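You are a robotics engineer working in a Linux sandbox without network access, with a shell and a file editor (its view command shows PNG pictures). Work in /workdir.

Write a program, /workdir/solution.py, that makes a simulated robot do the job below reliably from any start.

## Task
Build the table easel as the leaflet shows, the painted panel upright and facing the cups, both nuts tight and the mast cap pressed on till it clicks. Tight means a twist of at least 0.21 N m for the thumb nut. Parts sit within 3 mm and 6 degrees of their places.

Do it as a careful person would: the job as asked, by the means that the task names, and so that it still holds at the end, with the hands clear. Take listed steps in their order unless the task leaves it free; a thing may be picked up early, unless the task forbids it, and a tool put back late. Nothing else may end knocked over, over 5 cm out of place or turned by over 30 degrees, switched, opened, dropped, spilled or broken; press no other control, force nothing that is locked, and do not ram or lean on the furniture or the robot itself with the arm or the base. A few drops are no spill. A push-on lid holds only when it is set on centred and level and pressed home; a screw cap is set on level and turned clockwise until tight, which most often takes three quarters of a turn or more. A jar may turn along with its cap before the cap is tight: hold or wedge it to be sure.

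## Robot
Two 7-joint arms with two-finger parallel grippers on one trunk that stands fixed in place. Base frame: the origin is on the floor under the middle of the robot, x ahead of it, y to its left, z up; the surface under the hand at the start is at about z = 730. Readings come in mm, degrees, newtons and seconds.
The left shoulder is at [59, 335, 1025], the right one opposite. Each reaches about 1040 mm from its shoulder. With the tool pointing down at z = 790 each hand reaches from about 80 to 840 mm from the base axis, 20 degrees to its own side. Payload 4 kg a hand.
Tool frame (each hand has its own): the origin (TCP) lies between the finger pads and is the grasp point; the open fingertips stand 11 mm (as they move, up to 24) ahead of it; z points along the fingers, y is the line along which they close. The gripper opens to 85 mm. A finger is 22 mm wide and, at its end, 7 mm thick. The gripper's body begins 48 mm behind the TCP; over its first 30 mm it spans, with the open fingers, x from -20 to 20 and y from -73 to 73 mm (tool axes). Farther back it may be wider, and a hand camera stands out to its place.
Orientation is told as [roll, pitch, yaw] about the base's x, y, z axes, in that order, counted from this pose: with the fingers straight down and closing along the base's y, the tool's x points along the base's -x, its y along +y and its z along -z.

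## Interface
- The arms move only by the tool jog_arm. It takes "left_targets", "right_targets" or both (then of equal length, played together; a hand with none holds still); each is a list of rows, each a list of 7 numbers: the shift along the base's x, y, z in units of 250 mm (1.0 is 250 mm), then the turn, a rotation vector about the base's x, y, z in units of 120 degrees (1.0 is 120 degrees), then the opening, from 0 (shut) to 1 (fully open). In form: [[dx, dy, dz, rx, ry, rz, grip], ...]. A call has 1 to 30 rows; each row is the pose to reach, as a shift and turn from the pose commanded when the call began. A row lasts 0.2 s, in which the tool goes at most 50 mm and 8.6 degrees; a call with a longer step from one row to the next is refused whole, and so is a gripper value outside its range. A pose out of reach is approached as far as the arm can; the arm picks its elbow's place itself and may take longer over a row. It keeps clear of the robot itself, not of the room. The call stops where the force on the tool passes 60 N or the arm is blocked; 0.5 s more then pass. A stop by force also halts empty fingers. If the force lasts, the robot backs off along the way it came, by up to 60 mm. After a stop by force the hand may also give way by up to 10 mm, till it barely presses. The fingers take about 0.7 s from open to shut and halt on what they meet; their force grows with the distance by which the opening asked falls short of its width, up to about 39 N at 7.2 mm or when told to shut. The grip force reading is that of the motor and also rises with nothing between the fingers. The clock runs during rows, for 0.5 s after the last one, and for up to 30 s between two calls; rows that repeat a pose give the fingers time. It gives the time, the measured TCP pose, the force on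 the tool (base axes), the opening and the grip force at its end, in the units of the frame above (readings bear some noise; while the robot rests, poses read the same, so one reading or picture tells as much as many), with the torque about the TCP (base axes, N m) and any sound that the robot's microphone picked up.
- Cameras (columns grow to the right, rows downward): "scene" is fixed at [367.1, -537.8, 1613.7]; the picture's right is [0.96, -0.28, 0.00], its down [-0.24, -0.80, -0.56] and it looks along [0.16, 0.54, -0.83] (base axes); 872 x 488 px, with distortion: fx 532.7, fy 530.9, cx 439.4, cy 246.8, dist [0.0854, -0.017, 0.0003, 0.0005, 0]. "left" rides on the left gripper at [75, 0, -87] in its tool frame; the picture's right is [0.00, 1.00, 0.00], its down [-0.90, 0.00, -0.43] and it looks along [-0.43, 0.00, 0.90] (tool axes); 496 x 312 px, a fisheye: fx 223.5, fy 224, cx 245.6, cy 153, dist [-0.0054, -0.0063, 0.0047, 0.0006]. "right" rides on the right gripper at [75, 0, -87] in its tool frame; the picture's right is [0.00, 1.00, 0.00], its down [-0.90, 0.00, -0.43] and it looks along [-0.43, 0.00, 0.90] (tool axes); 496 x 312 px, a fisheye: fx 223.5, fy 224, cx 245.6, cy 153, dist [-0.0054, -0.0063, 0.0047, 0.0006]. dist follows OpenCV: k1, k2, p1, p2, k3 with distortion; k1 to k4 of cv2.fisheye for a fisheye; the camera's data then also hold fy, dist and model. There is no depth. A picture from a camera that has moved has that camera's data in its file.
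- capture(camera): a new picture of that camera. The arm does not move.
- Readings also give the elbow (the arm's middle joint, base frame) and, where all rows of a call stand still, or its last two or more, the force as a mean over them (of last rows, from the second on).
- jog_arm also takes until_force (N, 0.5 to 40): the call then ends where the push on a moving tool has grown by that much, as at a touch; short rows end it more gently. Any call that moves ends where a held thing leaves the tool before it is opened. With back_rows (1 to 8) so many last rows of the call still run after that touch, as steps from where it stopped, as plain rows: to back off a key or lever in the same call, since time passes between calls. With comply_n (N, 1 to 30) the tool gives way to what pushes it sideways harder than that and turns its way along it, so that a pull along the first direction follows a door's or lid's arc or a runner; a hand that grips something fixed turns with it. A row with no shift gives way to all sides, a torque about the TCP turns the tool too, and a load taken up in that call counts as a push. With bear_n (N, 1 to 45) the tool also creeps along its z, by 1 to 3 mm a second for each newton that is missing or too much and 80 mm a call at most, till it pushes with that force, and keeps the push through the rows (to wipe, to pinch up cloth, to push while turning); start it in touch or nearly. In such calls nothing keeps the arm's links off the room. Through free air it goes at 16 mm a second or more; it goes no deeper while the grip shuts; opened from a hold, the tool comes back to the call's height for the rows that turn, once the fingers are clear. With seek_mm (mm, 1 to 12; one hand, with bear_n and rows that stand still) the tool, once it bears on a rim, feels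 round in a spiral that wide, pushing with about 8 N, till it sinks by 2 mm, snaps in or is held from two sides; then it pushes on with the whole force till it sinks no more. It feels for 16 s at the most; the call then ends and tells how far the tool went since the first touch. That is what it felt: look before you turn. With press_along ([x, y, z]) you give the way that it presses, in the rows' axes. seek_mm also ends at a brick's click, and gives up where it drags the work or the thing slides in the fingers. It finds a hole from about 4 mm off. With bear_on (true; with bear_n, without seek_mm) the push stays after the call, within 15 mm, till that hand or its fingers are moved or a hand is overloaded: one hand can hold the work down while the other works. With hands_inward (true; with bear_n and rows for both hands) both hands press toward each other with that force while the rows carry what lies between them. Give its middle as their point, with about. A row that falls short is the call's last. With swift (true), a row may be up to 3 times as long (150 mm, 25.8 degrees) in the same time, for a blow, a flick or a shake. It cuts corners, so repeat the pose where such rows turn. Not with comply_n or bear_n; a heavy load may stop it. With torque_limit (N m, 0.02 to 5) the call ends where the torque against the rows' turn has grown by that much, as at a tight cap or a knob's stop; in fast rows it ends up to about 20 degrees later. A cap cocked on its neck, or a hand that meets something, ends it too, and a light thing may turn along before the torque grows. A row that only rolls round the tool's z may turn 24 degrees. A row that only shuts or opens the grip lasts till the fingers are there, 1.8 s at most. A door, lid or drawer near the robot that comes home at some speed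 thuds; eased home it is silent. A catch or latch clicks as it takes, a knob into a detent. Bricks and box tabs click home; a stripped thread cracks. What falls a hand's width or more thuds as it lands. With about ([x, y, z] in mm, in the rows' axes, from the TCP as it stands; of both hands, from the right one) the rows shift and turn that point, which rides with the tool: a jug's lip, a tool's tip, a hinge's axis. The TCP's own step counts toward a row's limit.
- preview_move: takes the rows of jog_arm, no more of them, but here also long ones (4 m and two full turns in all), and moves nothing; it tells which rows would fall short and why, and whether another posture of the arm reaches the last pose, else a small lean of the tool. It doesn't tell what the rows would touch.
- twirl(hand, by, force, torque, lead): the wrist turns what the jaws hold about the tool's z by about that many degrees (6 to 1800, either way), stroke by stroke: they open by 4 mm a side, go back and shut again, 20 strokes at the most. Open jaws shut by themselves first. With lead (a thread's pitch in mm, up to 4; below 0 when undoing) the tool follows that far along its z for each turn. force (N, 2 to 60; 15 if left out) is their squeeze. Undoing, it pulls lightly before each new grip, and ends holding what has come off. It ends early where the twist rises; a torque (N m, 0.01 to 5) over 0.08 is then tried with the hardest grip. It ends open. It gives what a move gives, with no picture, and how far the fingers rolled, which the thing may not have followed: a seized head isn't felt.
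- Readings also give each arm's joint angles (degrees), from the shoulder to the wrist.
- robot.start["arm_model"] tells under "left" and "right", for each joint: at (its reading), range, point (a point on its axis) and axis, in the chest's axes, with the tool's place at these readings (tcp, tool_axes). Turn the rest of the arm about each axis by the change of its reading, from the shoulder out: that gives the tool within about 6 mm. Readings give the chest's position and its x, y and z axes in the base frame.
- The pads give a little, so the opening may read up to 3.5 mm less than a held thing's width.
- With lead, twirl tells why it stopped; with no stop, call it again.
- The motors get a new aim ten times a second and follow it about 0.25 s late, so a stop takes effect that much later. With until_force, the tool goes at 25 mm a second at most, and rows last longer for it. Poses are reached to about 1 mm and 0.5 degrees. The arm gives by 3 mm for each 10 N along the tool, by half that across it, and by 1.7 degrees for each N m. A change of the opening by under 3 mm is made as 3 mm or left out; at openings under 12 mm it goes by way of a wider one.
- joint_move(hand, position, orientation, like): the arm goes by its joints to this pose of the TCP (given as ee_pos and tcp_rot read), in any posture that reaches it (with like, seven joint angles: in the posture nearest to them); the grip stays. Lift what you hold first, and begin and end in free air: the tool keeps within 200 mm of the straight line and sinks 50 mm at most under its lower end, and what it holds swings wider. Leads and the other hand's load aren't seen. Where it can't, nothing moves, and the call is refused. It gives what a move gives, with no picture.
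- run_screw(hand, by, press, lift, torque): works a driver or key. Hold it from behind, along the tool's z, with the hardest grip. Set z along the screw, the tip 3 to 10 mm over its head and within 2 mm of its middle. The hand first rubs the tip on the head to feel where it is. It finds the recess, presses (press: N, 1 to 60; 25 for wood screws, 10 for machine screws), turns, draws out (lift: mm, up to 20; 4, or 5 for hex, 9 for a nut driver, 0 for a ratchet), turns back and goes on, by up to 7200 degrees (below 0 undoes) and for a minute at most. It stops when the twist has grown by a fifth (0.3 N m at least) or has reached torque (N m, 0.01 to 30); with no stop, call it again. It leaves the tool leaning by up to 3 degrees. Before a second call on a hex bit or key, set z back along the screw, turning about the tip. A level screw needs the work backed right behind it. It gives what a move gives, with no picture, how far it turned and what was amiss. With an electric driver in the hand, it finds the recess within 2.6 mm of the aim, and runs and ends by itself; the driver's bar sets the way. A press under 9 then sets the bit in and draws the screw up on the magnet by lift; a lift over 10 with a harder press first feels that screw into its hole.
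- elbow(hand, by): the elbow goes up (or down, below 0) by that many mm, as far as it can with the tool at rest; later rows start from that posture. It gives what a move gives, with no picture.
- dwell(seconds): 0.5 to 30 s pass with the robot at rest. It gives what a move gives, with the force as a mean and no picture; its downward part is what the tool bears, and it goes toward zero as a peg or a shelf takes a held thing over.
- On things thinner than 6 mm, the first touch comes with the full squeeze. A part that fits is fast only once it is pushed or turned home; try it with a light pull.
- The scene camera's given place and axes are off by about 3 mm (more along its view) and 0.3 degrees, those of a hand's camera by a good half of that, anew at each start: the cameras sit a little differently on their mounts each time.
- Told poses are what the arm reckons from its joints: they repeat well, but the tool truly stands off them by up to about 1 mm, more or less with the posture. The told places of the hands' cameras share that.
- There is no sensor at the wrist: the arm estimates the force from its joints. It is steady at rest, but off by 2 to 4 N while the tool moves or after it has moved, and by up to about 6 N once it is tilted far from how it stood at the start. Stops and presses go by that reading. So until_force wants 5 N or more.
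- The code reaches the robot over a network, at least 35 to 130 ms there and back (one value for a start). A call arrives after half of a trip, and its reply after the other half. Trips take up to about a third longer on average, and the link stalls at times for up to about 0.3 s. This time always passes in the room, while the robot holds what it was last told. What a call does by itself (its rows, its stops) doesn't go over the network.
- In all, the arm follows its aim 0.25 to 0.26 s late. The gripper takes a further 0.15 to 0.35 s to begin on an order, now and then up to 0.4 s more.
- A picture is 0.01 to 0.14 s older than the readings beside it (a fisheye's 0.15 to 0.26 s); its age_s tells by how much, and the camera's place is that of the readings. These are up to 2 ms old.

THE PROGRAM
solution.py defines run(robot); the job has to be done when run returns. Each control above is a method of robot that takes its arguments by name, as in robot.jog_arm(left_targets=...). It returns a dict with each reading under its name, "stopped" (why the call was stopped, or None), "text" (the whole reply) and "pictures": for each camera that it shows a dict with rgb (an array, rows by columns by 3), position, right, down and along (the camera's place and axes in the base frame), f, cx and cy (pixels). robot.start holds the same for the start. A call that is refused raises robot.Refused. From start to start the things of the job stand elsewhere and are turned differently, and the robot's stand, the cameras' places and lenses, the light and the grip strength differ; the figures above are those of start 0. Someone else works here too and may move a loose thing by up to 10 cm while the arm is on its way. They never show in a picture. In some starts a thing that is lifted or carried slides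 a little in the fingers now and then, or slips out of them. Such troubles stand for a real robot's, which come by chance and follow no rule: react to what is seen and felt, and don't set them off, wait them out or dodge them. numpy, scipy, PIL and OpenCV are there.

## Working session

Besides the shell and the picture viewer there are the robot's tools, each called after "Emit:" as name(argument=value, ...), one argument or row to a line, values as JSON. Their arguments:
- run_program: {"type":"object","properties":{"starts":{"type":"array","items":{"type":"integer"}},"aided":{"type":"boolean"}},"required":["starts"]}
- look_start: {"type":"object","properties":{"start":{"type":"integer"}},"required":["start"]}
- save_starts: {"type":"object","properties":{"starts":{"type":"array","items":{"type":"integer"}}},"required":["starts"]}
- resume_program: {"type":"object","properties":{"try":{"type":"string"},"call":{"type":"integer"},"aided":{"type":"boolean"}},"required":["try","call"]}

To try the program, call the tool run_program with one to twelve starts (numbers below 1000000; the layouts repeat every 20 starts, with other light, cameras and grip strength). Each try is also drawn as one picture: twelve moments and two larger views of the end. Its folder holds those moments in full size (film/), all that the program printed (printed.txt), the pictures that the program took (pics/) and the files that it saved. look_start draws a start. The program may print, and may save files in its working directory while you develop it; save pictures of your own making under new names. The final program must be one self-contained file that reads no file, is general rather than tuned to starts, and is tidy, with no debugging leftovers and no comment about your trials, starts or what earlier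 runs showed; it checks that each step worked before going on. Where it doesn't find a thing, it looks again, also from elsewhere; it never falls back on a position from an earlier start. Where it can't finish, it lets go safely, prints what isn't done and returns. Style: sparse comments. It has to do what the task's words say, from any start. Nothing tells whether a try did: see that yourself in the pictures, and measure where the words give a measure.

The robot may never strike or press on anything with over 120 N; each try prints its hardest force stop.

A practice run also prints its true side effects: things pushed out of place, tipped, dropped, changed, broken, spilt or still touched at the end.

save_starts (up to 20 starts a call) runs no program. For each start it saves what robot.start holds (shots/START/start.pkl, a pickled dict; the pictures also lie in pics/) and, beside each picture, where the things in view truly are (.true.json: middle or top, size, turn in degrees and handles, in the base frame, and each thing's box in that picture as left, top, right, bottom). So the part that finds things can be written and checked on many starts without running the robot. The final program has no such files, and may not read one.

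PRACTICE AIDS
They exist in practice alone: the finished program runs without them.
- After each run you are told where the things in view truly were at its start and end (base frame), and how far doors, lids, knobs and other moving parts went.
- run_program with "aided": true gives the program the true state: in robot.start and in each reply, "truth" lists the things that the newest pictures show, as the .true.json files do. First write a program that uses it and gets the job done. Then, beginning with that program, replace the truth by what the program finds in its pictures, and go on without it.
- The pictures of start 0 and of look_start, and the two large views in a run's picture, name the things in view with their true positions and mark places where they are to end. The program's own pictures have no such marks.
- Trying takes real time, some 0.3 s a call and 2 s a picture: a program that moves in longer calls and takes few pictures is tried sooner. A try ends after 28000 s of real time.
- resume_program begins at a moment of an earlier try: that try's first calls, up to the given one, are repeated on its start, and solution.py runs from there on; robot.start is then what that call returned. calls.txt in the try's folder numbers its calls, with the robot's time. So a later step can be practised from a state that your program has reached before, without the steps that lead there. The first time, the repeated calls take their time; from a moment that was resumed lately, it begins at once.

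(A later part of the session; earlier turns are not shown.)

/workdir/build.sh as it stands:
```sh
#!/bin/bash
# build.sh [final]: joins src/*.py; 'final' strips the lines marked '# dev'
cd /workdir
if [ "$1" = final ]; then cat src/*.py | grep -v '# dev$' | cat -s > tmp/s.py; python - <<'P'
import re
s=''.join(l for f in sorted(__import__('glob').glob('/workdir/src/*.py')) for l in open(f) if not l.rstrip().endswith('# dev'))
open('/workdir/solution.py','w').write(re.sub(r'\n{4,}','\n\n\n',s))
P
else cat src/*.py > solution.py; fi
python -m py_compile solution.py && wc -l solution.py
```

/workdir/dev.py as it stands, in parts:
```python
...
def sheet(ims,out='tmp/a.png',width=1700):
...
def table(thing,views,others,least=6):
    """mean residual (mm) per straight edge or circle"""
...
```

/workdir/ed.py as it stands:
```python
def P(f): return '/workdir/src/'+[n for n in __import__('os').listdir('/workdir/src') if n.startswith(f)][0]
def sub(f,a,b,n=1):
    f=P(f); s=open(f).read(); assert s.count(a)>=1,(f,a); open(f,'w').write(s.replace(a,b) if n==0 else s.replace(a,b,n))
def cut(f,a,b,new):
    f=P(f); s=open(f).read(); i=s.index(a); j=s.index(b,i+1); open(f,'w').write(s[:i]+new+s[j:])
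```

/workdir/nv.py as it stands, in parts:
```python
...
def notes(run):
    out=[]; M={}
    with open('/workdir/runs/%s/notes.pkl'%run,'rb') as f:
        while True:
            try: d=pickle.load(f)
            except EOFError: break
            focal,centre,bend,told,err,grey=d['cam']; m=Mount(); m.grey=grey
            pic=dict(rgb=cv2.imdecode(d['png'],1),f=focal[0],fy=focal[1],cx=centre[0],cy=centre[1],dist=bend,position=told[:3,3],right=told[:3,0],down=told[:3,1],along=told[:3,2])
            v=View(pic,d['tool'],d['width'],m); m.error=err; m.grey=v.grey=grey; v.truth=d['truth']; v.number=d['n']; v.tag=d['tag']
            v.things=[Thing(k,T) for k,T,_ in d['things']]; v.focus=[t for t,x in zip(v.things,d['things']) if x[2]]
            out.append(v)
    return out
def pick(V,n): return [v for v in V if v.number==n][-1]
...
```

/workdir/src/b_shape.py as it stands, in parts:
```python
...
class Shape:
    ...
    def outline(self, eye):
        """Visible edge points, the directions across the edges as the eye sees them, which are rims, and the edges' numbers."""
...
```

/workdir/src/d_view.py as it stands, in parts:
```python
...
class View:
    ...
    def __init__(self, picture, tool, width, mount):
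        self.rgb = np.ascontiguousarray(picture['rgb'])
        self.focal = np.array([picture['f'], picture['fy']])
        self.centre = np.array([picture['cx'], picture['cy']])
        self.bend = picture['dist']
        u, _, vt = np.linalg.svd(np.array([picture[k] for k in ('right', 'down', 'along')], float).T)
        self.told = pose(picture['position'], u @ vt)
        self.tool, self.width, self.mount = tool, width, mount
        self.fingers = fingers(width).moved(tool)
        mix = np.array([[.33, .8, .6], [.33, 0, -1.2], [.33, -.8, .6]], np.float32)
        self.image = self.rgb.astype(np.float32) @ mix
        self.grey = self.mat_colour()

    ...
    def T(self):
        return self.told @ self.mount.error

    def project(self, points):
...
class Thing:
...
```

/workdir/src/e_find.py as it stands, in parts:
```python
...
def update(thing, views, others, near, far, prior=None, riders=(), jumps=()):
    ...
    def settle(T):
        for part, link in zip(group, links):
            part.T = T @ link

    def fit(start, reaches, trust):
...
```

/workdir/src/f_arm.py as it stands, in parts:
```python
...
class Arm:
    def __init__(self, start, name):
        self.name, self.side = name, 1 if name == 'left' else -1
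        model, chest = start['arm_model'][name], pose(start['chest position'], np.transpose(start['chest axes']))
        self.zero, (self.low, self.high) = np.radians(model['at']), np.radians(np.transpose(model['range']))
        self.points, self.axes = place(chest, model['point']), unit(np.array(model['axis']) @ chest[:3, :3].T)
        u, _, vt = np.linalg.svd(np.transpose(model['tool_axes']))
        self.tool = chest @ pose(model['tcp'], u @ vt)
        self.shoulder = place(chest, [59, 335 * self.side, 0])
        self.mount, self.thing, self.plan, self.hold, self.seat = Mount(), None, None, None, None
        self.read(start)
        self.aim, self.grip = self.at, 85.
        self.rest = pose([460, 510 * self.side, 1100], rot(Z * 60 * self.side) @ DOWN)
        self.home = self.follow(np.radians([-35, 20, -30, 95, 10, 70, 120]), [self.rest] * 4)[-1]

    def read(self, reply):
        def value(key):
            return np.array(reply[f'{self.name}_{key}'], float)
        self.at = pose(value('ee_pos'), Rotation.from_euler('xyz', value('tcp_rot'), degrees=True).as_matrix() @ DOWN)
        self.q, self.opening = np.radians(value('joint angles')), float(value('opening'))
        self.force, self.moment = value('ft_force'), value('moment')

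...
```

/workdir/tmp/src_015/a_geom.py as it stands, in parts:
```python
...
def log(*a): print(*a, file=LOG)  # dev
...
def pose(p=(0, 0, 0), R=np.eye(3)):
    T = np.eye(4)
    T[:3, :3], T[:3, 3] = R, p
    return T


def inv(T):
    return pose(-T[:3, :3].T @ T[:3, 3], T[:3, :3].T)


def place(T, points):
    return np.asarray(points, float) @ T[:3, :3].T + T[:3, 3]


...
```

Emit:
run_program(
  starts=[1,5,4,7],
  aided=true,
)

```text
start 1: the program ran to its end; ended at 255 s after 181 calls; force stops 0; side effects: easel ledge is still touched; picture: runs/016_start1/film.png
truly, at the start (base frame, mm): easel upright middle [552.0, 240.0, 752.0], turned -90.0 degrees; thick washer middle [415.0, -135.0, 752.0], turned -90.0 degrees; white water cup middle [559.0, -340.0, 759.0], turned 136.0 degrees; easel upright middle [552.0, 296.0, 752.0], turned -90.0 degrees; thick washer middle [415.0, -185.0, 752.0], turned -90.0 degrees; white water cup middle [651.0, -141.0, 759.0], turned 17.0 degrees; dark peg middle [503.0, -125.0, 750.0], turned -90.0 degrees; dark peg middle [503.0, -177.0, 750.0], turned -90.0 degrees; dark peg middle [487.0, -229.0, 750.0], turned -90.0 degrees; grooved ledge middle [425.0, 55.0, 757.0], turned -90.0 degrees; easel cross rail middle [540.0, 360.0, 753.0], turned 0.0 degrees; short mast middle [462.0, 427.0, 749.0], turned -90.0 degrees; painted panel middle [648.0, -245.0, 817.0], turned -90.0 degrees; panel clamp middle [612.0, 495.0, 746.0], turned 111.0 degrees; thumb nut middle [454.0, -384.0, 742.0], turned -116.0 degrees; thumb nut middle [505.0, -270.0, 749.0], turned -13.0 degrees
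truly, at the end (base frame, mm): easel upright middle [610.0, -35.0, 850.0], turned -90.0 degrees; thick washer middle [415.0, -135.0, 752.0], turned -90.0 degrees; white water cup middle [559.0, -340.0, 759.0], turned 136.0 degrees; easel upright middle [610.0, 145.0, 850.0], turned -90.0 degrees; thick washer middle [415.0, -185.0, 752.0], turned -90.0 degrees; white water cup middle [651.0, -141.0, 759.0], turned 17.0 degrees; dark peg middle [608.0, -34.0, 800.0], turned -91.0 degrees; dark peg middle [607.0, 146.0, 800.0], turned -91.0 degrees; dark peg middle [487.0, -230.0, 750.0], turned -93.0 degrees; grooved ledge middle [629.0, 73.0, 1091.0], turned -91.0 degrees; easel cross rail middle [540.0, 360.0, 753.0], turned 0.0 degrees; short mast middle [462.0, 427.0, 749.0], turned -90.0 degrees; painted panel middle [647.0, -245.0, 817.0], turned -90.0 degrees; panel clamp middle [612.0, 496.0, 746.0], turned 110.0 degrees; thumb nut middle [454.0, -384.0, 742.0], turned -113.0 degrees; thumb nut middle [505.0, -270.0, 749.0], turned -13.0 degrees
Not finished: the ledge does not go in

start 5: the program ran to its end; ended at 77 s after 57 calls; force stops 0; side effects: none; picture: runs/016_start5/film.png
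truly, at the start (base frame, mm): easel upright middle [502.0, 240.0, 752.0], turned -90.0 degrees; thick washer middle [365.0, -135.0, 752.0], turned -90.0 degrees; white water cup middle [490.0, -325.0, 759.0], turned -26.0 degrees; easel upright middle [502.0, 296.0, 752.0], turned -90.0 degrees; thick washer middle [365.0, -185.0, 752.0], turned -90.0 degrees; white water cup middle [547.0, -257.0, 759.0], turned 149.0 degrees; dark peg middle [453.0, -125.0, 750.0], turned -90.0 degrees; dark peg middle [453.0, -177.0, 750.0], turned -90.0 degrees; dark peg middle [437.0, -229.0, 750.0], turned -90.0 degrees; grooved ledge middle [375.0, 55.0, 757.0], turned -90.0 degrees; easel cross rail middle [623.0, 451.0, 753.0], turned -47.0 degrees; short mast middle [412.0, 427.0, 749.0], turned -90.0 degrees; painted panel middle [598.0, -245.0, 817.0], turned -90.0 degrees; panel clamp middle [472.0, 484.0, 749.0], turned -79.0 degrees; thumb nut middle [314.0, -119.0, 740.0], turned 74.0 degrees; thumb nut middle [413.0, -353.0, 749.0], turned 153.0 degrees
truly, at the end (base frame, mm): easel upright middle [560.0, -35.0, 850.0], turned -90.0 degrees; thick washer middle [365.0, -135.0, 752.0], turned -90.0 degrees; white water cup middle [490.0, -325.0, 759.0], turned -26.0 degrees; easel upright middle [490.0, 295.0, 752.0], turned 0.0 degrees; thick washer middle [365.0, -185.0, 752.0], turned -90.0 degrees; white water cup middle [547.0, -257.0, 759.0], turned 149.0 degrees; dark peg middle [453.0, -125.0, 750.0], turned -90.0 degrees; dark peg middle [453.0, -177.0, 750.0], turned -90.0 degrees; dark peg middle [437.0, -229.0, 750.0], turned -90.0 degrees; grooved ledge middle [375.0, 55.0, 757.0], turned -90.0 degrees; easel cross rail middle [623.0, 451.0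, 753.0], turned -47.0 degrees; short mast middle [412.0, 427.0, 749.0], turned -90.0 degrees; painted panel middle [598.0, -245.0, 817.0], turned -90.0 degrees; panel clamp middle [472.0, 484.0, 749.0], turned -79.0 degrees; thumb nut middle [314.0, -119.0, 740.0], turned 73.0 degrees; thumb nut middle [413.0, -353.0, 749.0], turned 153.0 degrees
Not finished: the left arm was held up

start 4: the program ran to its end; ended at 235 s after 163 calls; force stops 1, the hardest at 85 N; side effects: easel upright1 is still touched; easel washer1 is still touched; easel rail is still touched; picture: runs/016_start4/film.png
truly, at the start (base frame, mm): easel upright middle [452.0, 140.0, 752.0], turned -90.0 degrees; thick washer middle [315.0, -235.0, 752.0], turned -90.0 degrees; white water cup middle [364.0, -457.0, 759.0], turned 58.0 degrees; easel upright middle [452.0, 196.0, 752.0], turned -90.0 degrees; thick washer middle [315.0, -285.0, 752.0], turned -90.0 degrees; white water cup middle [551.0, -243.0, 759.0], turned -47.0 degrees; dark peg middle [403.0, -225.0, 750.0], turned -90.0 degrees; dark peg middle [403.0, -277.0, 750.0], turned -90.0 degrees; dark peg middle [387.0, -329.0, 750.0], turned -90.0 degrees; grooved ledge middle [277.0, -17.0, 757.0], turned -83.0 degrees; easel cross rail middle [395.0, 260.0, 753.0], turned -172.0 degrees; short mast middle [362.0, 327.0, 749.0], turned -90.0 degrees; painted panel middle [548.0, -345.0, 817.0], turned -90.0 degrees; panel clamp middle [527.0, 368.0, 749.0], turned 51.0 degrees; thumb nut middle [483.0, -208.0, 749.0], turned 128.0 degrees; thumb nut middle [462.0, -418.0, 749.0], turned 12.0 degrees
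truly, at the end (base frame, mm): easel upright middle [517.0, -140.0, 851.0], turned -90.0 degrees; thick washer middle [523.0, -145.0, 940.0], turned 169.0 degrees; white water cup middle [364.0, -457.0, 759.0], turned 58.0 degrees; easel upright middle [560.0, 42.0, 867.0], turned -45.0 degrees; thick washer middle [589.0, 18.0, 962.0], turned 36.0 degrees; white water cup middle [551.0, -243.0, 759.0], turned -47.0 degrees; dark peg middle [511.0, -137.0, 801.0], turned -96.0 degrees; dark peg middle [546.0, 50.0, 819.0], turned -37.0 degrees; dark peg middle [387.0, -329.0, 750.0], turned -91.0 degrees; grooved ledge middle [277.0, -17.0, 757.0], turned -83.0 degrees; easel cross rail middle [549.0, -59.0, 933.0], turned 72.0 degrees; short mast middle [362.0, 327.0, 749.0], turned -90.0 degrees; painted panel middle [547.0, -345.0, 817.0], turned -90.0 degrees; panel clamp middle [527.0, 368.0, 749.0], turned 51.0 degrees; thumb nut middle [483.0, -208.0, 749.0], turned 128.0 degrees; thumb nut middle [462.0, -418.0, 749.0], turned 12.0 degrees
Not finished: the right arm was held up

start 7: the program ran to its end; ended at 240 s after 176 calls; force stops 0; side effects: easel nut1 is still touched; picture: runs/016_start7/film.png
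truly, at the start (base frame, mm): easel upright middle [602.0, 290.0, 752.0], turned -90.0 degrees; thick washer middle [465.0, -85.0, 752.0], turned -90.0 degrees; white water cup middle [430.0, -291.0, 759.0], turned -88.0 degrees; easel upright middle [602.0, 346.0, 752.0], turned -90.0 degrees; thick washer middle [465.0, -135.0, 752.0], turned -90.0 degrees; white water cup middle [689.0, -304.0, 759.0], turned 99.0 degrees; dark peg middle [553.0, -75.0, 750.0], turned -90.0 degrees; dark peg middle [553.0, -127.0, 750.0], turned -90.0 degrees; dark peg middle [537.0, -179.0, 750.0], turned -90.0 degrees; grooved ledge middle [475.0, 105.0, 757.0], turned -90.0 degrees; easel cross rail middle [590.0, 410.0, 753.0], turned 0.0 degrees; short mast middle [512.0, 477.0, 749.0], turned -90.0 degrees; painted panel middle [698.0, -195.0, 817.0], turned -90.0 degrees; panel clamp middle [648.0, 507.0, 752.0], turned -145.0 degrees; thumb nut middle [539.0, -338.0, 744.0], turned 177.0 degrees; thumb nut middle [633.0, -249.0, 749.0], turned 78.0 degrees
truly, at the end (base frame, mm): easel upright middle [660.0, 15.0, 850.0], turned -90.0 degrees; thick washer middle [661.0, 15.0, 938.0], turned -81.0 degrees; white water cup middle [430.0, -291.0, 759.0], turned -88.0 degrees; easel upright middle [660.0, 195.0, 850.0], turned -90.0 degrees; thick washer middle [794.0, 207.0, 740.0], turned -91.0 degrees; white water cup middle [689.0, -304.0, 759.0], turned 99.0 degrees; dark peg middle [657.0, 15.0, 800.0], turned -89.0 degrees; dark peg middle [657.0, 194.0, 800.0], turned -89.0 degrees; dark peg middle [537.0, -179.0, 750.0], turned -91.0 degrees; grooved ledge middle [475.0, 105.0, 757.0], turned -90.0 degrees; easel cross rail middle [660.0, 105.0, 925.0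], turned -90.0 degrees; short mast middle [512.0, 477.0, 749.0], turned -90.0 degrees; painted panel middle [697.0, -195.0, 817.0], turned -90.0 degrees; panel clamp middle [648.0, 507.0, 752.0], turned -145.0 degrees; thumb nut middle [539.0, -338.0, 744.0], turned 177.0 degrees; thumb nut middle [703.0, 36.0, 1028.0], turned 94.0 degrees
Not finished: the right arm was held up
```

```bash
cd /workdir && cat > lg.sh <<'E'
#!/bin/bash
# lg.sh RUN [from-pattern]: compact log
awk -v p="${2:-==}" 'index($0,p){on=1} on' runs/$1/log.txt | grep -v 'every row is in reach' | cut -c1-${3:-230}
E
chmod +x lg.sh; for s in 1 5; do echo "--- $s"; ./lg.sh 016_start$s; done
```

```text
--- 1
== ('upright', -1) t=12.6 cpu=19 mem=172
plan ('upright', -1) left w20 [ 0.  0. 80.] c6.5 (z[-0.4  0.  -0.9] x[-0.9 -0.   0.4] s626) (z[ 0.9  0.  -0.4] x[-0.4  0.  -0.9] s448) (34, 34)
37 take #[12] upright m0.85 e[-0.  -0.1 -0.2] t90/90 [ 0.3  0.  -0.4 -0.  -0.1 -0. ]
   grip 19.9 20 [0.07 0.06 0.02 0.09 0.03 0.02]
47 sight #[13] upright m0.81 e[0.2 0.1 0.5] t0/0 base m0.84 hold [-0.2  0.2  0.8  0.  -0.3  0.1] site [-0.6  1.1  0.1  0.   0.   0. ]
48 sight #[14] upright m0.79 e[0.2 0.1 0.1] t0/0 base m0.87 hold [ 0.1  0.1 -0.6  0.   0.4 -0. ] site [-0.1 -0.1  0.  -0.   0.   0.1]
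   try 0 False left 0.5 off [ 0.3 -0.2 -0. ] [ 3.4 -2.1  1.6] [0.07 0.27 0.16]
56 done #[15] upright m0.88 e[ 0.5  0.2 -0.3] t0/0 [ 0.7 -0.6 -0.   0.   0.1 -0.5]
== ('upright', 1) t=56.0 cpu=20 mem=172
plan ('upright', 1) left w20 [ 0.  0. 80.] c6.5 (z[-0.4  0.  -0.9] x[-0.9 -0.   0.4] s620) (z[ 0.9  0.  -0.4] x[-0.4  0.  -0.9] s315) (34, 34)
60 take #[16] upright m0.89 e[ 0.  -0.3  0.1] t90/90 [ 0.5 -0.  -0.3 -0.  -0.  -0. ]
   grip 19.9 20 [-0.22 -0.   -0.34  0.04 -0.01  0.17]
70 sight #[17] upright m0.81 e[-0.2  0.5 -0.4] t1/0 base m0.85 hold [-0.7  0.4  1.3 -0.  -0.8  0.2] site [-0.4 -0.   0.2  0.  -0.   0. ]
72 sight #[18] upright m0.83 e[-0.2  0.3 -0.2] t1/1 base m0.70 hold [ 0.8 -0.1 -0.9  0.   0.7 -0. ] site [-0.2 -0.1 -0.3  0.  -0.   0. ]
   try 0 False left 0.3 off [ 0.7 -0.   0. ] [ 3.2 -1.8  1.5] [0.13 0.12 0.21]
80 done #[19] upright m0.88 e[ 0.5  0.4 -0.3] t0/0 [ 1.   0.1 -0.1  0.1 -0.1 -0.2]
== ('peg', -1) t=79.8 cpu=21 mem=172
plan ('peg', -1) right w15.6 [  0.   0. -12.] c14.9 (z[ 0.4  0.  -0.9] x[-0.9 -0.  -0.4] s366) (z[ 0.4 -0.  -0.9] x[-0.9  0.  -0.4] s510) (29.6, 29.6)
   unwound left [-66.  38. -83.  74.  38.  98. 111.] [-44.  20. -29.  75.   9.  88. 136.] 3.3s (0.6928203230275772, 0.10000000000019954)
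91 take #[20] peg m0.51 e[ 0.3 -0.6 -0.2] t90/90 [ 0.4 -0.4  0.   0.   0.  -0.6]
   grip 16.0 15.6 [ 0.41  0.44  0.01 -0.09 -0.18  0.2 ]
98 sight #[21] peg m0.50 e[ 0.5 -0.  -0.1] t90/90 upright m0.61 e[ 0.9 -0.3  0. ] t0/0 hold [-0.8  0.  -0.5 -0.   0.  -0.1] site [ 0.4 -1.5  0.6 -0.2 -0.   1. ]
100 sight #[22] peg m0.53 e[ 0.7 -0.1  0.5] t90/90 upright m0.55 e[ 1.  -0.2 -0.3] t0/0 hold [ 0.  -0.2  0.1  0.   0.2  0.1] site [ 0.1  0.  -0.4  0.  -0.1  0.2]
103 probe #[23] peg m0.51 e[0.7 0.  0.5] t90/91 upright m0.57 e[ 1.9 -0.5 -0.3] t0/0 False depth 6.3 [ 0.92 -0.33 -0.01] [ 0.4 -0.6  0.5]
   try 0 False left 0.1 off [-0.   0.1  0.2] [-1.9  0.   1.3] [-0.13  0.1   0.05]
108 done #[24] peg m0.48 e[ 0.7  0.4 -0.5] t90/91 [-0.   0.7 -0.2 -0.   0.  -0.2]
== ('peg', 1) t=108.2 cpu=21 mem=172
plan ('peg', 1) right w15.6 [  0.   0. -12.] c14.9 (z[ 0.4  0.  -0.9] x[-0.9 -0.  -0.4] s339) (z[ 0.4  0.  -0.9] x[-0.9 -0.  -0.4] s631) (29.6, 29.6)
110 take #[25] peg m0.59 e[ 1.2 -0.2 -0.1] t90/90 [ 1.2  0.   0.2  0.   0.1 -0.3]
   grip 16.0 15.6 [ 0.25  0.35 -0.12 -0.1  -0.14  0.12]
119 sight #[26] peg m0.50 e[ 1.  -0.3  0.2] t90/90 upright m0.60 e[ 0.9 -0.7 -0.3] t0/0 hold [-0.2 -0.3 -0.   0.1  0.1  0.1] site [ 0.4 -0.7  0.  -0.2  0.2  0. ]
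120 sight #[27] peg m0.53 e[ 0.7 -0.   0.4] t90/90 upright m0.44 e[ 0.7 -0.4 -0.3] t0/0 hold [ 0.1  0.2  0.1 -0.   0.3 -0.1] site [-0.   0.2 -0.1 -0.1 -0.1 -0. ]
124 probe #[28] peg m0.46 e[ 1.2  0.3 -0.1] t90/91 upright m0.63 e[ 2.7  0.4 -0.2] t1/0 False depth 6.0 [1.91 0.84 0.08] [-0.2 -0.2  1.3]
   try 0 False left -0.3 off [-0.   0.3  0.2] [-1.   0.1  0.8] [-0.16  0.16  0.  ]
129 done #[29] peg m0.36 e[ 1.2 -0.8 -0.2] t90/93 [-0.3  0.9  0.1 -0.  -0.  -0.1]
== ('ledge', 0) t=129.1 cpu=22 mem=172
plan ('ledge', 0) left w50 [-7.  0. 10.] c7.0 (z[-0.   0.1 -1. ] x[0.  1.  0.1] s493) (z[ 0.   0.1 -1. ] x[0.  1.  0.1] s644) (64, 64)
141 take #[30] ledge m0.73 e[-0.2 -0.2 -0.3] t0/0 [-0.4  0.  -0.1 -0.3  0.1 -0.1]
   grip 49.9 50 [-0.23  0.09  0.47 -0.25  0.07 -0.07]
   moved ledge 169 218 415 3 [ 0.6  0.3 -2.4  1.3  0.1  0.2]
150 sight #[31] ledge m0.79 e[ 0.7 -0.4 -2.2] t10/10 upright m0.00 e[-0.5 -1.3 -0.2] t0/0 upright m0.66 e[-0.7 -1.1 -0.1] t0/0 hold [0.3 0.1 2.6 0.1 1.3 0. ] site [-1.3 -1.2  0.   0.   0.   0.2]
152 sight #[32] ledge m0.73 e[ 0.3  0.2 -3. ] t10/11 upright m0.00 e[-0.4 -0.5 -0.3] t0/0 upright m0.52 e[-0.3 -0.5 -0.2] t0/0 hold [ 0.1 -0.2 -0.1 -0.  -0.  -0.1] site [ 0.2  0.7 -0.1  0.   0.  -0.1]
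   landed False 1.4 [-0.2 -0.8 -0.4] [ 0.28 -0.05  0.05]
   swept 2.7 [ 1.5 -3.2 -1.2] [0.56 0.17 0.09]
   swept 4.6 [-0.3 -0.8 -0.6] [ 0.51 -0.16 -0.01]
   swept 5.4 [ 0.3 -1.7  2.8] [ 0.62 -0.16  0.03]
   drawn 2.7 [-0.4 -0.3 -1.8] [ 0.23  0.   -0.02]
169 angled #[33] ledge m0.75 e[ 0.1 -0.5 -3.4] t5/6 False [ 5.84 12.92] [ 1.8 -1.7  1.9] [0.15 0.2  0.18]
   moved ledge 183 204 421 15 [ 0.   0.2 -0.8 -2.9 -0.  -0.5]
170 sight #[34] ledge m0.73 e[ 0.7 -0.5 -3.8] t10/10 upright m0.00 e[ 0.  -0.4 -0.2] t0/0 upright m0.54 e[ 0.2 -0.3 -0.1] t0/0 hold [-0.2 -0.2  0.4 -0.  -1.   0. ] site [ 0.5  0.2  0.1  0.   0.  -0. ]
   landed False 1.9 [ 1.6 -2.6 -1.3] [0.31 0.28 0.15]
   swept 3.1 [ 1.1 -2.2 -0.4] [0.33 0.11 0.09]
   swept 4.5 [ 1.4 -0.6  0.3] [0.2  0.15 0.01]
   swept 5.1 [ 0.9 -0.5  3.3] [0.24 0.   0.06]
   drawn 2.9 [-0.1 -1.6 -1.7] [ 0.19 -0.15 -0.06]
185 angled #[35] ledge m0.72 e[ 0.2 -0.7 -3.9] t4/6 False [ 6.66 11.25] [-0.1 -2.6  1.3] [ 0.06 -0.04 -0.02]
   try 1 True left 100.7 off [ 0.  -0.2 -0. ] [-1.  -1.3  0. ] [ 0.02 -0.05 -0.09]
   moved ledge 202 205 452 17 [-0.   0.1  0.2 -3.7  0.  -0.6]
188 sight #[36] ledge m0.73 e[-0.  -0.5 -4. ] t9/9 upright m0.00 e[ 0.2 -0.4  0. ] t0/0 upright m0.55 e[ 0.5 -0.3  0.2] t0/0 hold [-0.3 -0.  -0.3  0.  -2.8  0. ] site [0.2 0.1 0.6 0.  0.  0. ]
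   miss [-0.01 -0.72  0.63  0.92  0.93  0.04]
   landed False 1.7 [-0.2 -3.1 -0.3] [0.27 0.11 0.11]
   swept 3.1 [ 0.9 -2.9  0. ] [0.47 0.06 0.08]
   swept 5.0 [-1.8  0.7 -2. ] [ 0.22 -0.32 -0.01]
   swept 4.8 [-1.3 -2.3  3.8] [ 0.48 -0.34 -0.01]
   drawn 2.9 [ 0.2 -3.6 -1. ] [0.53 0.01 0.2 ]
202 angled #[37] ledge m0.71 e[ 0.6  0.8 -3.2] t5/5 True [5.25 1.95] [ 0.6 -1.3  1.8] [0.17 0.06 0.23]
204 sight #[38] ledge m0.76 e[ 0.8  0.8 -3.6] t8/8 upright m0.00 e[ 0.  -0.4  0.4] t0/0 upright m0.50 e[ 0.6 -0.4  0.5] t0/0 hold [ 0.3 -0.2 -0.2  0.   0.2  0.1] site [ 0.1 -0.   0.9  0.   0.  -0.1]
   miss [ 0.42 -0.05  0.9   0.06  2.44  0.2 ]
   landed False 2.1 [ 2.7 -1.8  1.3] [0.14 0.3  0.25]
   swept 3.2 [ 0.9 -3.3 -0.3] [0.42 0.02 0.18]
   swept 4.7 [-0.3 -1.6 -1.9] [ 0.06 -0.1   0.03]
   swept 5.6 [-0.1 -2.   0.2] [ 0.19 -0.18 -0.03]
   drawn 2.4 [-0.8 -0.8 -1.2] [-0.07 -0.22 -0.04]
218 angled #[39] ledge m0.72 e[-0.  -0.3 -2.9] t6/6 True [5.46 2.91] [-1.1 -1.   0.2] [ 0.08 -0.24 -0.01]
220 sight #[40] ledge m0.71 e[ 0.2  0.9 -3.2] t9/9 upright m0.00 e[ 0.2 -0.4  2.2] t1/0 upright m0.19 e[1.3 0.9 2.4] t1/0 hold [ 0.4  0.1  0.1  0.  -0.1  0.1] site [ 1.8  1.1  5.6  0.   0.  -0.3]
   miss [-0.12 -0.21  0.36 -0.29  1.35 -0.15]
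   landed False 1.2 [ 1.3 -2.9 -2.9] [ 0.37 -0.02  0.08]
   swept 2.2 [-0.7 -2.7 -0.8] [ 0.47 -0.14  0.02]
   swept 4.0 [ 0.2 -1.  -0.5] [ 0.13 -0.1  -0.03]
   swept 5.7 [-1.4 -2.1  0. ] [ 0.35 -0.35  0.04]
   drawn 2.5 [-1.3 -2.9 -0.9] [ 0.36 -0.38  0.05]
234 angled #[41] ledge m0.73 e[ 0.6  0.4 -3. ] t4/4 False [9.77 7.95] [ 0.7 -2.5 -0.3] [ 0.45 -0.07  0.01]
   try 4 True left 107.3 off [-0.1 -0.1  0. ] [ 1.  -1.7  0.2] [0.19 0.03 0.06]
   moved ledge 206 211 444 18 [-0.2 -0.1  1.5  2.5 -0.   0.4]
237 sight #[42] ledge m0.75 e[ 0.3 -0.4 -2.2] t9/9 upright m0.00 e[ 8.2 -0.7 66.4] t8/0 upright m0.00 e[11.4 16.8 69.1] t8/0 hold [ 0.2  0.2 -0.6  0.1  0.9 -0. ] site [ 26.1  17.2 146.    0.    0.   -0.5]
   miss [-0.07  0.62  1.29  0.24  1.19  0.11]
   landed False 2.2 [ 1.9 -3.8  0.3] [0.51 0.24 0.07]
   swept 4.0 [ 0.3  0.  -1.8] [ 0.05 -0.03 -0.11]
   swept 6.7 [-0.8 -2.  -0.4] [ 0.29 -0.19  0.05]
   swept 9.3 [ 0.  -3.3 -1.7] [ 0.53 -0.18  0.18]
   drawn 2.7 [ 1.  -2.4 -1.4] [0.31 0.06 0.01]
253 angled #[43] ledge m0.76 e[ 0.2  0.1 -2.4] t4/4 False [15.27  3.97] [ 0.3 -2.1 -0.7] [ 0.22  0.15 -0.12]
254 sight #[44] ledge m0.76 e[ 0.4  0.3 -2.9] t10/10 upright m0.00 e[ 9627.6 21581.9 61927.9] t21/0 upright m0.00 e[ 9999.6 22718.1 64366.2] t21/0 hold [-0.  -0.   0.   0.   0.   0.1] site [ 17963.7  40460.7 115647.6      0.      
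FAILED the ledge does not go in
--- 5
== ('upright', -1) t=10.2 cpu=19 mem=175
plan ('upright', -1) left w20 [ 0.  0. 80.] c6.5 (z[-0.4  0.  -0.9] x[-0.9 -0.   0.4] s576) (z[ 0.9  0.  -0.4] x[-0.4 -0.  -0.9] s422) (34, 34)
33 take #[12] upright m0.84 e[-0.4  0.8  0.1] t90/90 [ 0.5  0.2 -0.2 -0.  -0.1  0. ]
   grip 20.1 20 [ 0.15 -0.53  0.1   0.04 -0.03  0.14]
43 sight #[13] upright m0.74 e[0.9 0.7 0.8] t0/0 base m0.82 hold [-0.5  0.2  0.7  0.  -0.5  0. ] site [-1.   0.1 -0.1  0.   0.  -0.1]
44 sight #[14] upright m0.76 e[0.7 0.7 0.7] t0/1 base m0.75 hold [ 0.3 -0.4 -0.4 -0.   0.3 -0.1] site [ 0.   0.5 -0.1 -0.   0.   0.1]
   try 0 False left 0.8 off [ 0.8 -0.6 -0. ] [-0.7  3.6  4.7] [-0.33  0.11 -0.49]
51 done #[15] upright m0.82 e[ 1.4  0.8 -0.3] t0/0 [ 1.9 -0.3  0.2 -0.1  0.3  0.5]
== ('upright', 1) t=50.8 cpu=20 mem=175
restage upright left w20 [ 0.  0. 80.] c6.0 (z[-0.  0. -1.] x[-1. -0.  0.] s446) (z[ 0. -0. -1.] x[ 0. -1.  0.] s435) (34, 34)
58 take #[16] upright m0.85 e[-1.   0.4  0.2] t90/90 [ 0.1 -0.1 -0.1 -0.   0.2 -0. ]
   grip 20.1 20 [ 0.28 -0.06  0.21  0.05 -0.06  0.13]
67 stage #[17] upright m0.80 e[-0.2  0.5 -0.3] t90/90
74 inspect #[18] upright m0.78 e[-1.  -0.3 -0.1] t90/90
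plan ('upright', 1) left w20 [ 0.  0. 80.] c6.4 (z[ 0.  -0.8 -0.6] x[ 0.  -0.6  0.8] s489) (z[ 0.6  0.  -0.8] x[-0.8 -0.  -0.6] s364) (34, 34)
   STOP stopped in row 8 (left hand): the arm was blocked (upper arm on something outside); the commanded pose is now the measured one []
FAILED the left arm was held up
```

```bash
cd /workdir && ./lg.sh 016_start4 "('rail"; echo; ./lg.sh 016_start7 "('rail"
```

```text
== ('rail', 0) t=141.8 cpu=22 mem=175
   unwound right [-66.  40. -86.  74.  40. 100. 109.] [-44.  20. -29.  75.   9.  88. 136.] 3.4s (0.36055512754635477, 0.24502017006926688)
plan ('rail', 0) left w26 [ 0.  0. 11.] c5.3 (z[ 0.  0. -1.] x[-1.  -0.1 -0. ] s349) (z[ 0. -0. -1.] x[-0.  1. -0.] s633) (40, 40)
153 take #[30] rail m0.89 e[-0.2  0.1  0.2] t0/0 [-0.   0.4 -0.2 -0.1  0.1 -0.1]
   grip 26.1 26 [ 0.28 -0.05 -0.   -0.2   0.02  0.16]
170 sight #[31] rail m0.78 e[-0.1 -0.5  0.7] t0/0 upright m0.00 e[ 0.2 -0.3  0.1] t0/0 upright m0.00 e[-0.2 -0.3  0.2] t0/0 hold [-0.2 -0.1 -0.4 -0.1 -0.2  0.1] site [-2.2 -0.1 -0.1  0.   0.  -0.4]
171 sight #[32] rail m0.81 e[ 0.  -0.   0.3] t0/0 upright m0.00 e[-0.1 -0.5 -0.1] t0/0 upright m0.49 e[-0.  -0.6  0. ] t0/0 hold [-0.   0.  -0.2  0.1 -0.1  0. ] site [-0.1 -0.3 -0.2  0.   0.  -0.2]
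   try 0 False left 0.8 off [ 0.4 -0.4 -0. ] [-1.1  0.3  4.3] [-0.03 -0.04  0.12]
180 done #[33] rail m0.79 e[-1.1 -0.4  0.2] t0/0 [ 0.  -0.8  0.2  0.   0.   0.2]
== ('washer', -1) t=179.6 cpu=23 mem=175
plan ('washer', -1) right w22 [0. 0. 2.] c31.6 (z[-0.1  0.  -1. ] x[ 1.  -0.3 -0.1] s316) (z[ 0.   0.1 -1. ] x[-0.3 -1.  -0.1] s528) (36, 36)
191 take #[34] washer m0.57 e[ 0.1  0.6 -0.4] t0/0 [-0.5  1.   0.  -0.   0.   0. ]
   grip 21.1 22 [ 0.52 -0.26 -0.36  0.07  0.11  0.18]
201 sight #[35] washer m0.53 e[-0.3  0.3 -0.5] t0/0 upright m0.59 e[ 0.2  0.1 -0.4] t0/0 hold [-0.4  0.  -0.2  0.  -0.1 -0. ] site [ 0.   0.5 -0.5  0.   0.   0. ]
203 sight #[36] washer m0.32 e[-0.3  0.1 -0.5] t0/0 upright m0.60 e[ 0.4  0.3 -0.4] t0/0 hold [ 0.1  0.   0.1 -0.  -0.   0. ] site [ 0.3 -0.1 -0.2  0.   0.   0. ]
   try 0 False left -1.3 off [0.7 0.2 0. ] [-0.3  1.   0.4] [-0.22  0.05  0.29]
210 done #[37] washer m0.54 e[-0.5 -0.3 -0.5] t0/0 [ 0.3 -0.3 -0.   0.  -0.   0. ]
== ('washer', 1) t=210.0 cpu=24 mem=175
plan ('washer', 1) right w22 [0. 0. 2.] c31.6 (z[-0.  -0.1 -1. ] x[-0.   1.  -0.1] s279) (z[ 0.1 -0.  -1. ] x[-1.   0.3 -0.1] s617) (36, 36)
217 take #[38] washer m0.65 e[-0.3 -0.3 -0.2] t0/0 [-1. -0.  0.  0.  0. -0.]
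   grip 21.8 22 [ 0.06  0.27  0.22  0.1  -0.12 -0.19]
227 sight #[39] washer m0.00 e[-0.1 -0.2 -0.4] t0/0 upright m0.48 e[ 0.8 -0.7 -0.6] t0/0 hold [ 0.5 -0.4  0.5  0.1 -0.1  0. ] site [-0.  -1.2 -1.3  0.   0.   0. ]
228 sight #[40] washer m0.00 e[ 0.5  0.2 -0.5] t0/0 upright m0.22 e[ 1.  -1.8 -3.5] t2/0 hold [ 0.1  0.2 -0.1 -0.1 -0.2 -0. ] site [  0.   -3.8 -11.5   0.    0.    0. ]
   miss [ 0.15  1.54  7.81  0.49 -0.48 -0.13]
   STOP stopped in row 5 (right hand): the held thing left the tool; the commanded pose is now the measured one []
   STOP stopped in row 13 (right hand): the force on the tool passed its limit at 85 N (the readings are from after the stop); the commanded pose is now the m []
FAILED the right arm was held up

== ('rail', 0) t=136.3 cpu=23 mem=175
plan ('rail', 0) left w26 [ 0.  0. 11.] c5.3 (z[ 0.3  0.  -1. ] x[-1.  -0.  -0.3] s455) (z[-0.  -0.3 -1. ] x[ 0.   1.  -0.3] s656) (40, 40)
139 take #[30] rail m0.91 e[ 0.6 -0.5  0.1] t0/0 [ 0.6 -0.3  0.  -0.1 -0.  -0.3]
   grip 25.9 26 [-0.06  0.12  0.18 -0.03  0.03  0.12]
156 sight #[31] rail m0.71 e[-0.2 -0.6  0.3] t0/0 upright m0.00 e[ 0.3  0.6 -0. ] t0/0 upright m0.00 e[ 0.5  0.6 -0.1] t0/0 hold [ 0.3 -0.2  0.3 -0.1 -0.2 -0. ] site [-0.6  0.8  0.6  0.   0.   0.2]
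157 sight #[32] rail m0.81 e[-0.3 -0.3  0.6] t0/0 upright m0.00 e[ 0.2  0.4 -0.1] t0/0 upright m0.54 e[ 0.8  0.  -0.1] t0/0 hold [ 0.1 -0.  -0.1  0.   0.4  0.1] site [ 0.2 -0.5 -0.   0.   0.  -0.2]
   try 0 False left 0.0 off [-0.3  0.3  0. ] [1.  2.1 2. ] [-0.15  0.27 -0.03]
165 done #[33] rail m0.82 e[0.  0.3 0.1] t0/0 [-0.5  0.2  0.2 -0.2 -0.  -0.1]
== ('washer', -1) t=165.2 cpu=25 mem=175
plan ('washer', -1) right w22 [0. 0. 2.] c31.6 (z[ 0.2  0.1 -1. ] x[-0.9 -0.2 -0.3] s398) (z[ 0.2  0.1 -1. ] x[-0.8 -0.5 -0.3] s654) (36, 36)
176 take #[34] washer m0.60 e[ 1.1  0.5 -0.1] t0/0 [ 0.8  0.9  0.1 -0.  -0.   0. ]
   miss [-0.53 -0.22 -1.06 -0.08 -0.12 -0.03]
   grip 21.1 22 [ 0.47  0.3   0.79 -0.15 -0.24 -0.06]
184 sight #[35] washer m0.13 e[ 0.7  0.7 -0.5] t0/0 upright m0.63 e[ 1.1 -0.9  0.3] t0/0 hold [-0.  -0.2  0.1  0.1  0.4 -0. ] site [ 1.4 -1.1  0.3  0.   0.   0. ]
186 sight #[36] washer m0.14 e[ 0.2  1.  -0.7] t1/0 upright m0.67 e[0.9 0.8 0.1] t0/0 hold [ 0.2  0.2  0.  -0.1 -0.8  0. ] site [ 0.   1.9 -0.1  0.   0.   0. ]
   try 0 False left -1.4 off [-0.1  0.   0. ] [-0.9  2.4  2.1] [-0.48 -0.03 -0.06]
193 done #[37] washer m0.54 e[-0.1  1.2 -0.1] t0/0 [-0.2  0.2 -0.3  0.  -0.   0. ]
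== ('washer', 1) t=193.0 cpu=25 mem=175
plan ('washer', 1) left w22 [0. 0. 2.] c31.6 (z[ 0.1 -0.  -1. ] x[-1.   0.3 -0.1] s590) (z[ 0.1 -0.  -1. ] x[-1.   0.3 -0.1] s625) (36, 36)
201 take #[38] washer m0.64 e[-0.   0.4 -0.1] t0/0 [-0.4  0.6 -0.1  0.   0.   0. ]
   grip 21.1 22 [ 0.23 -0.29  0.22 -0.    0.02  0.1 ]
211 sight #[39] washer m0.00 e[-0.3 -0.1 -0.3] t0/0 upright m0.59 e[0.2 0.1 0.1] t0/0 hold [ 0.7 -0.1  0.5  0.  -0.3 -0. ] site [-1.7 -0.1  1.4  0.   0.   0. ]
212 sight #[40] washer m0.00 e[-0.9 -0.1 -0.9] t0/0 upright m0.18 e[2.6 0.6 3.2] t2/0 hold [ 0.1 -0.1  0.   0.   0.  -0. ] site [ 6.1  1.9 12.1  0.   0.   0. ]
   try 0 False left 0.2 off [ 0.6 -0.2 -0. ] [ 0.1 -0.3  5. ] [0.12 0.15 0.05]
   heard thud
220 done #[41] washer m0.00 e[  6.  187.5  22.1] t4/0 [ 1.5  5.7 10.1  0.   0.   0.1]
== ('nut', -1) t=219.5 cpu=26 mem=175
226 inspect #[42] nut m0.60 e[-0.2  0.8 -0.1] t0/0
plan ('nut', -1) right w27.2 [ 0.  0. 11.] c14.5 (z[ 0.2  0.1 -1. ] x[-0.9 -0.3 -0.3] s498) (z[ 0.2  0.1 -1. ] x[-0.8 -0.5 -0.3] s664) (41.2, 41.2)
230 take #[43] nut m0.74 e[ 0.8  0.9 -0.1] t0/0 [ 1.   0.1  0.   0.1 -0.   0. ]
   grip 28.2 27.2 [ 0.3  -0.05  0.18 -0.04  0.33 -0.18]
   moved nut 99 131 249 3 [ 2.3  1.1 -1.4 -0.8  1.1  0. ]
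   moved base -203 -137 1561 17 [-2.6 -1.7 -0.9  0.  -0.   0.2]
   moved upright -212 -157 112 879 [  3.5 -21.6   1.    9.4   1.4  -9.6]
239 sight #[44] nut m0.76 e[ 1.7  1.8 -1.7] t1/0 upright m0.11 e[225.7 -77.9 804.8] t17/0 hold [-1.9 -0.3  2.   0.1  1.4 -0.1] site [ 670.8  347.2 2389.8    0.     0.     0. ]
   STOP out of reach ['right hand out of reach, approached as far as the arm can: row 1 (row 1: joint 7 at its end (1 is at the shoulder); short by 8.0 mm and 0.0 degrees)']
FAILED the right arm was held up
```

```bash
cd /workdir && python - <<'E'
from ed import *
sub('e',"            part.T = T @ link\n","            part.T = squared(T @ link)\n")
sub('a',"def inv(T):","def squared(T):\n    u, _, vt = np.linalg.svd(T[:3, :3])\n    return pose(T[:3, 3], u @ vt)\n\n\ndef inv(T):")
sub('d',"""        u, _, vt = np.linalg.svd(np.array([picture[k] for k in ('right', 'down', 'along')], float).T)
        self.told = pose(picture['position'], u @ vt)
""","""        self.told = squared(pose(picture['position'], np.transpose([picture[k] for k in ('right', 'down', 'along')])))
""")
sub('f',"""        u, _, vt = np.linalg.svd(np.transpose(model['tool_axes']))
        self.tool = chest @ pose(model['tcp'], u @ vt)
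""","""        self.tool = squared(chest @ pose(model['tcp'], np.transpose(model['tool_axes'])))
""")
E
./build.sh; cat dev.py | head -70; python nv.py 016_start1 31,32,33,35 700 25
```

```text
2049 solution.py
import glob,pickle,sys,time,os
os.environ.setdefault('OPENBLAS_NUM_THREADS','1')
exec(''.join(open(f).read() for f in sorted(glob.glob('/workdir/src/*.py'))))
np.set_printoptions(precision=2,suppress=True,linewidth=190)
CAM=pose(EYE,np.array([[0,1,0],[-.9037,0,-.4281],[-.4281,0,.9037]]).T)
def views_of(path):
    P=pickle.load(open(path,'rb')); M={'left':Mount(),'right':Mount()}; out=[]; fs={}
    names=sorted(glob.glob(os.path.dirname(path)+'/pics/*.png'))[-len(P):]
    for c,name in zip(P,names+[None]*99):
        if c['model']!='fisheye': out.append(None); continue
        if 'hands' in c: h=c['cam']; p,R,w=c['hands'][h]; tool=pose(p,R)
        else:
            h='left' if 'left' in name else 'right'; w=85
            tool=pose(c['position'],np.array([c[k] for k in ('right','down','along')]).T)@inv(CAM)
        v=View(c,tool,w,M[h]); v.truth=c.get('truth'); v.hand=h; v.hands=c.get('hands'); out.append(v)
    return out
def survey(n): return views_of(glob.glob(f'/workdir/runs/01[23]_start{n}/pics.pkl')[0])
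def draw(view,things,s=4,crop=None,others=None,pad=15,size=None):
    uv=np.concatenate([view.project(place(t.T,t.shape.hull)) for t in (crop or things)])
    x0,y0=np.maximum(uv.min(0)-pad,0).astype(int); x1,y1=np.minimum(uv.max(0)+pad,[496,312]).astype(int)
    if x1<=x0+3 or y1<=y0+3: return np.zeros((8,8,3),np.uint8)
    if size: s=size/max(x1-x0,y1-y0)
    im=cv2.resize(view.rgb[y0:y1,x0:x1],None,fx=s,fy=s,interpolation=cv2.INTER_CUBIC)
    for t in things:
        p,a,r,_=t.outline(view,things if others is None else others)
        for q,k in zip(view.project(place(t.T,p)),r):
            u,v=((q-[x0,y0]+.5)*s-.5).round().astype(int); im[max(v,0):max(v+2,0),max(u,0):max(u+2,0)]=(0,0,255) if k else (0,160,0)
    return im
def sheet(ims,out='tmp/a.png',width=1700):
    rows=[[]]
    for i in ims:
        if sum(j.shape[1]+4 for j in rows[-1])+i.shape[1]>width and rows[-1]: rows.append([])
        rows[-1].append(i)
    rs=[]
    for r in rows:
        h=max(i.shape[0] for i in r); rs.append(np.hstack([np.pad(i,((0,h-i.shape[0]),(0,4),(0,0))) for i in r]))
    w=max(r.shape[1] for r in rs)
    cv2.imwrite('/workdir/'+out,np.vstack([np.pad(r,((0,4),(0,w-r.shape[1]),(0,0))) for r in rs])[...,::-1])
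def at(kind,c,R=np.eye(3)): return Thing(kind,pose(np.array(c,float)-R@SHAPES[kind].middle,R))
def kit(O):
    O=np.array(O,float); L=rot(Y*90)
    return [Thing('base',pose(O+[610,55,768])),at('upright',O+[552,240,752],L),at('upright',O+[552,296,752],L),at('mast',O+[462,427,749],L),
      at('peg',O+[503,-125,750],L),at('peg',O+[503,-177,750],L),at('peg',O+[487,-229,750],L.T),at('washer',O+[415,-135,752]),at('washer',O+[415,-185,752])]
def origin(v): return np.array(min([t for t in v.truth if 'upright' in t['name']],key=lambda t:t['centre'][1])['centre'])-[552,240,752]
def table(thing,views,others,least=6):
    """mean residual (mm) per straight edge or circle"""
    acc={}
    for v in views:
        p,a,r,_=thing.outline(v,others)
        if not len(p): continue
        f,s,k=v.edges(place(thing.T,p),a@thing.T[:3,:3].T,2.5)
        E=thing.shape.edges
        for q,n,ff,ss,kk in zip(p,a,f,s,k):
            if ss<6 or kk<1.0: continue
            d=norm(E[:,0]-q); i=d.argmin()
            if d[i]>1e-6: key='sil z%d'%(round(q[2]/12)*12); acc.setdefault(key,[]).append(ff/kk); continue
            e=E[i]; m=e[1] if abs(e[1]@n)>abs(e[2]@n) else e[2]; o=e[2] if m is e[1] else e[1]
            if abs(m@n)<.85: continue
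            if np.abs(m).max()>.9999: j=np.abs(m).argmax(); key='%s=%g(%s)'%('xyz'[j],round(q[j],1),'+' if m[j]>0 else '-'); acc.setdefault(key,[]).append(ff/kk/n[j])
            else: key='round %s'%np.round(q@np.abs(e[2]),1)+('o' if not thing.shape.cuts.__len__() or np.abs(thing.shape.cuts.distance(q[None])).min()>.01 else 'i'); acc.setdefault(key,[]).append(ff/kk/(m@n))
    print(thing.kind,'  '.join('%s:%+.2f/%d'%(k,np.median(x),len(x)) for k,x in sorted(acc.items()) if len(x)>=least))
def world(n):
    V=survey(n); T,M=pickle.load(open('/workdir/tmp/things%d.pkl'%n,'rb'))
    V[0].mount.error,V[1].mount.error=M
    return V,[Thing(*t) for t in T],origin(V[0])
def truths(V,name):
    return list({tuple(t['centre']):t for v in V for t in v.truth if name in t['name']}.values())
```

View /workdir/tmp/a.png

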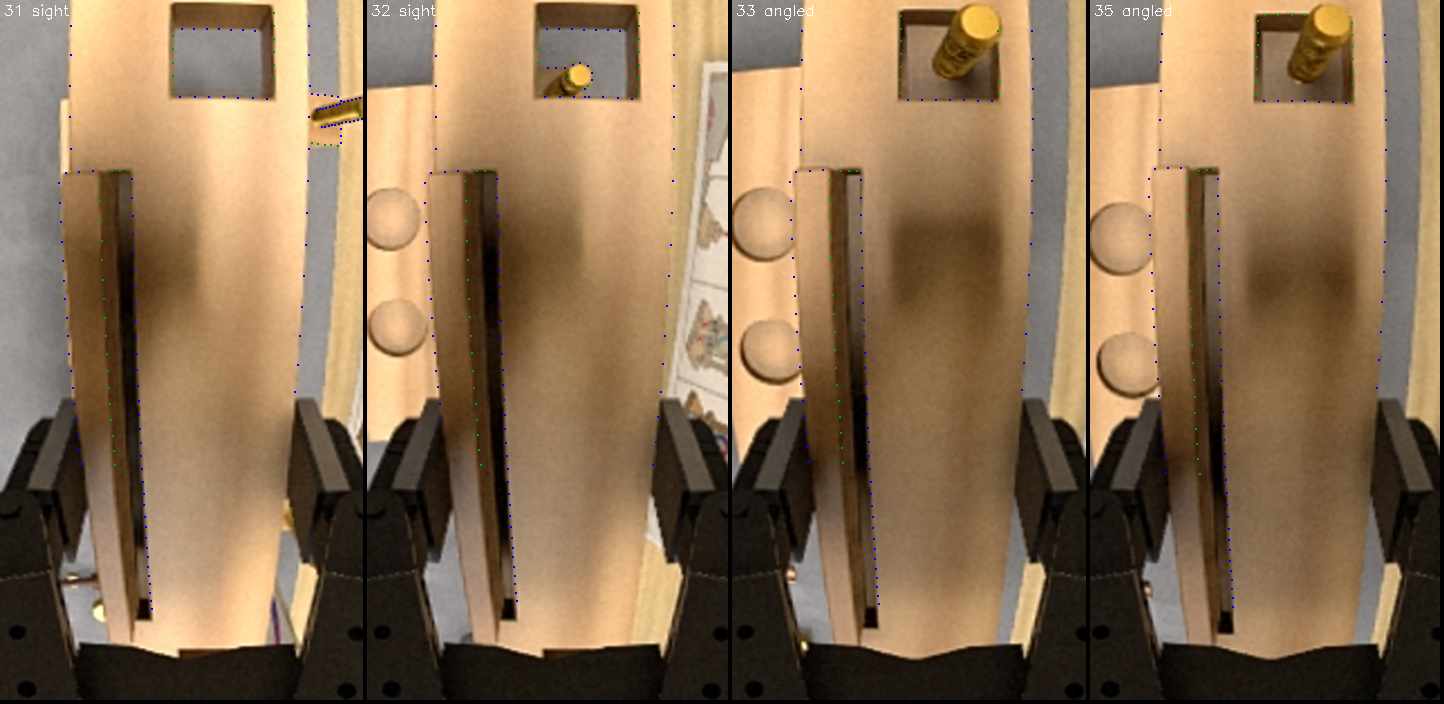

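```bash
cd /workdir && python - <<'E'
s=open('nv.py').read()
s=s.replace("v.tag=d['tag']","v.tag=d['tag']; v.before=d.get('before')")
open('nv.py','w').write(s)
E
cat > t21.py <<'E'
from nv import *
V=notes('016_start1'); v=pick(V,31); b=v.before
th=[Thing(*t) for t in b['things']]; t=th[b['held']]
print([q for q in v.truth if 'ledge' in q['name']], t.middle, v.focus[0].middle)
def crop(v,t,box,s=7):
    x0,y0,x1,y1=box
    im=cv2.resize(v.rgb[y0:y1,x0:x1],None,fx=s,fy=s,interpolation=cv2.INTER_CUBIC)
    p,a,r,_=t.outline(v,[])
    for q,k in zip(v.project(place(t.T,p)),r):
        u,w=((q-[x0,y0]+.5)*s-.5).round().astype(int); im[max(w-1,0):max(w+2,0),max(u-1,0):max(u+2,0)]=(0,0,255) if k else (0,160,0)
    return im
sheet([crop(v,t,(180,0,310,130),6),crop(v,v.focus[0],(180,0,310,130),6)])
table(t,[v],[],3); table(v.focus[0],[v],[],3)
print(v.mount.error)
E
python t21.py
```

```text
[{'name': 'grooved ledge', 'centre': [546.0, 56.0, 989.0], 'size': [228.0, 50.0, 30.0], 'yaw': -90.0, 'tilt': 10, 'foot_top_z': [970.0, 1009.0]}] [546.08  55.33 989.25] [546.67  55.62 986.82]
ledge x=-10.5(+):-0.43/7  x=-19(-):+0.54/31  x=-24(+):+0.33/17  x=-32(-):+0.73/21  x=10.5(-):+0.30/7  x=18(+):-0.09/16  y=100.5(-):+0.66/7  y=64(+):+0.09/3  y=64(-):+0.23/3  y=79.5(+):-0.32/7
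ledge x=-10.5(+):-0.68/6  x=-19(-):+0.07/33  x=-24(+):-0.22/17  x=-32(-):+0.33/22  x=10.5(-):+0.21/7  x=18(+):+0.02/13  y=100.5(-):+0.13/7  y=64(+):+0.13/3  y=64(-):+0.12/3  y=79.5(+):-0.34/7
[[ 1.    0.    0.    1.49]
 [-0.    1.    0.   -1.31]
 [-0.   -0.    1.    1.77]
 [ 0.    0.    0.    1.  ]]
```

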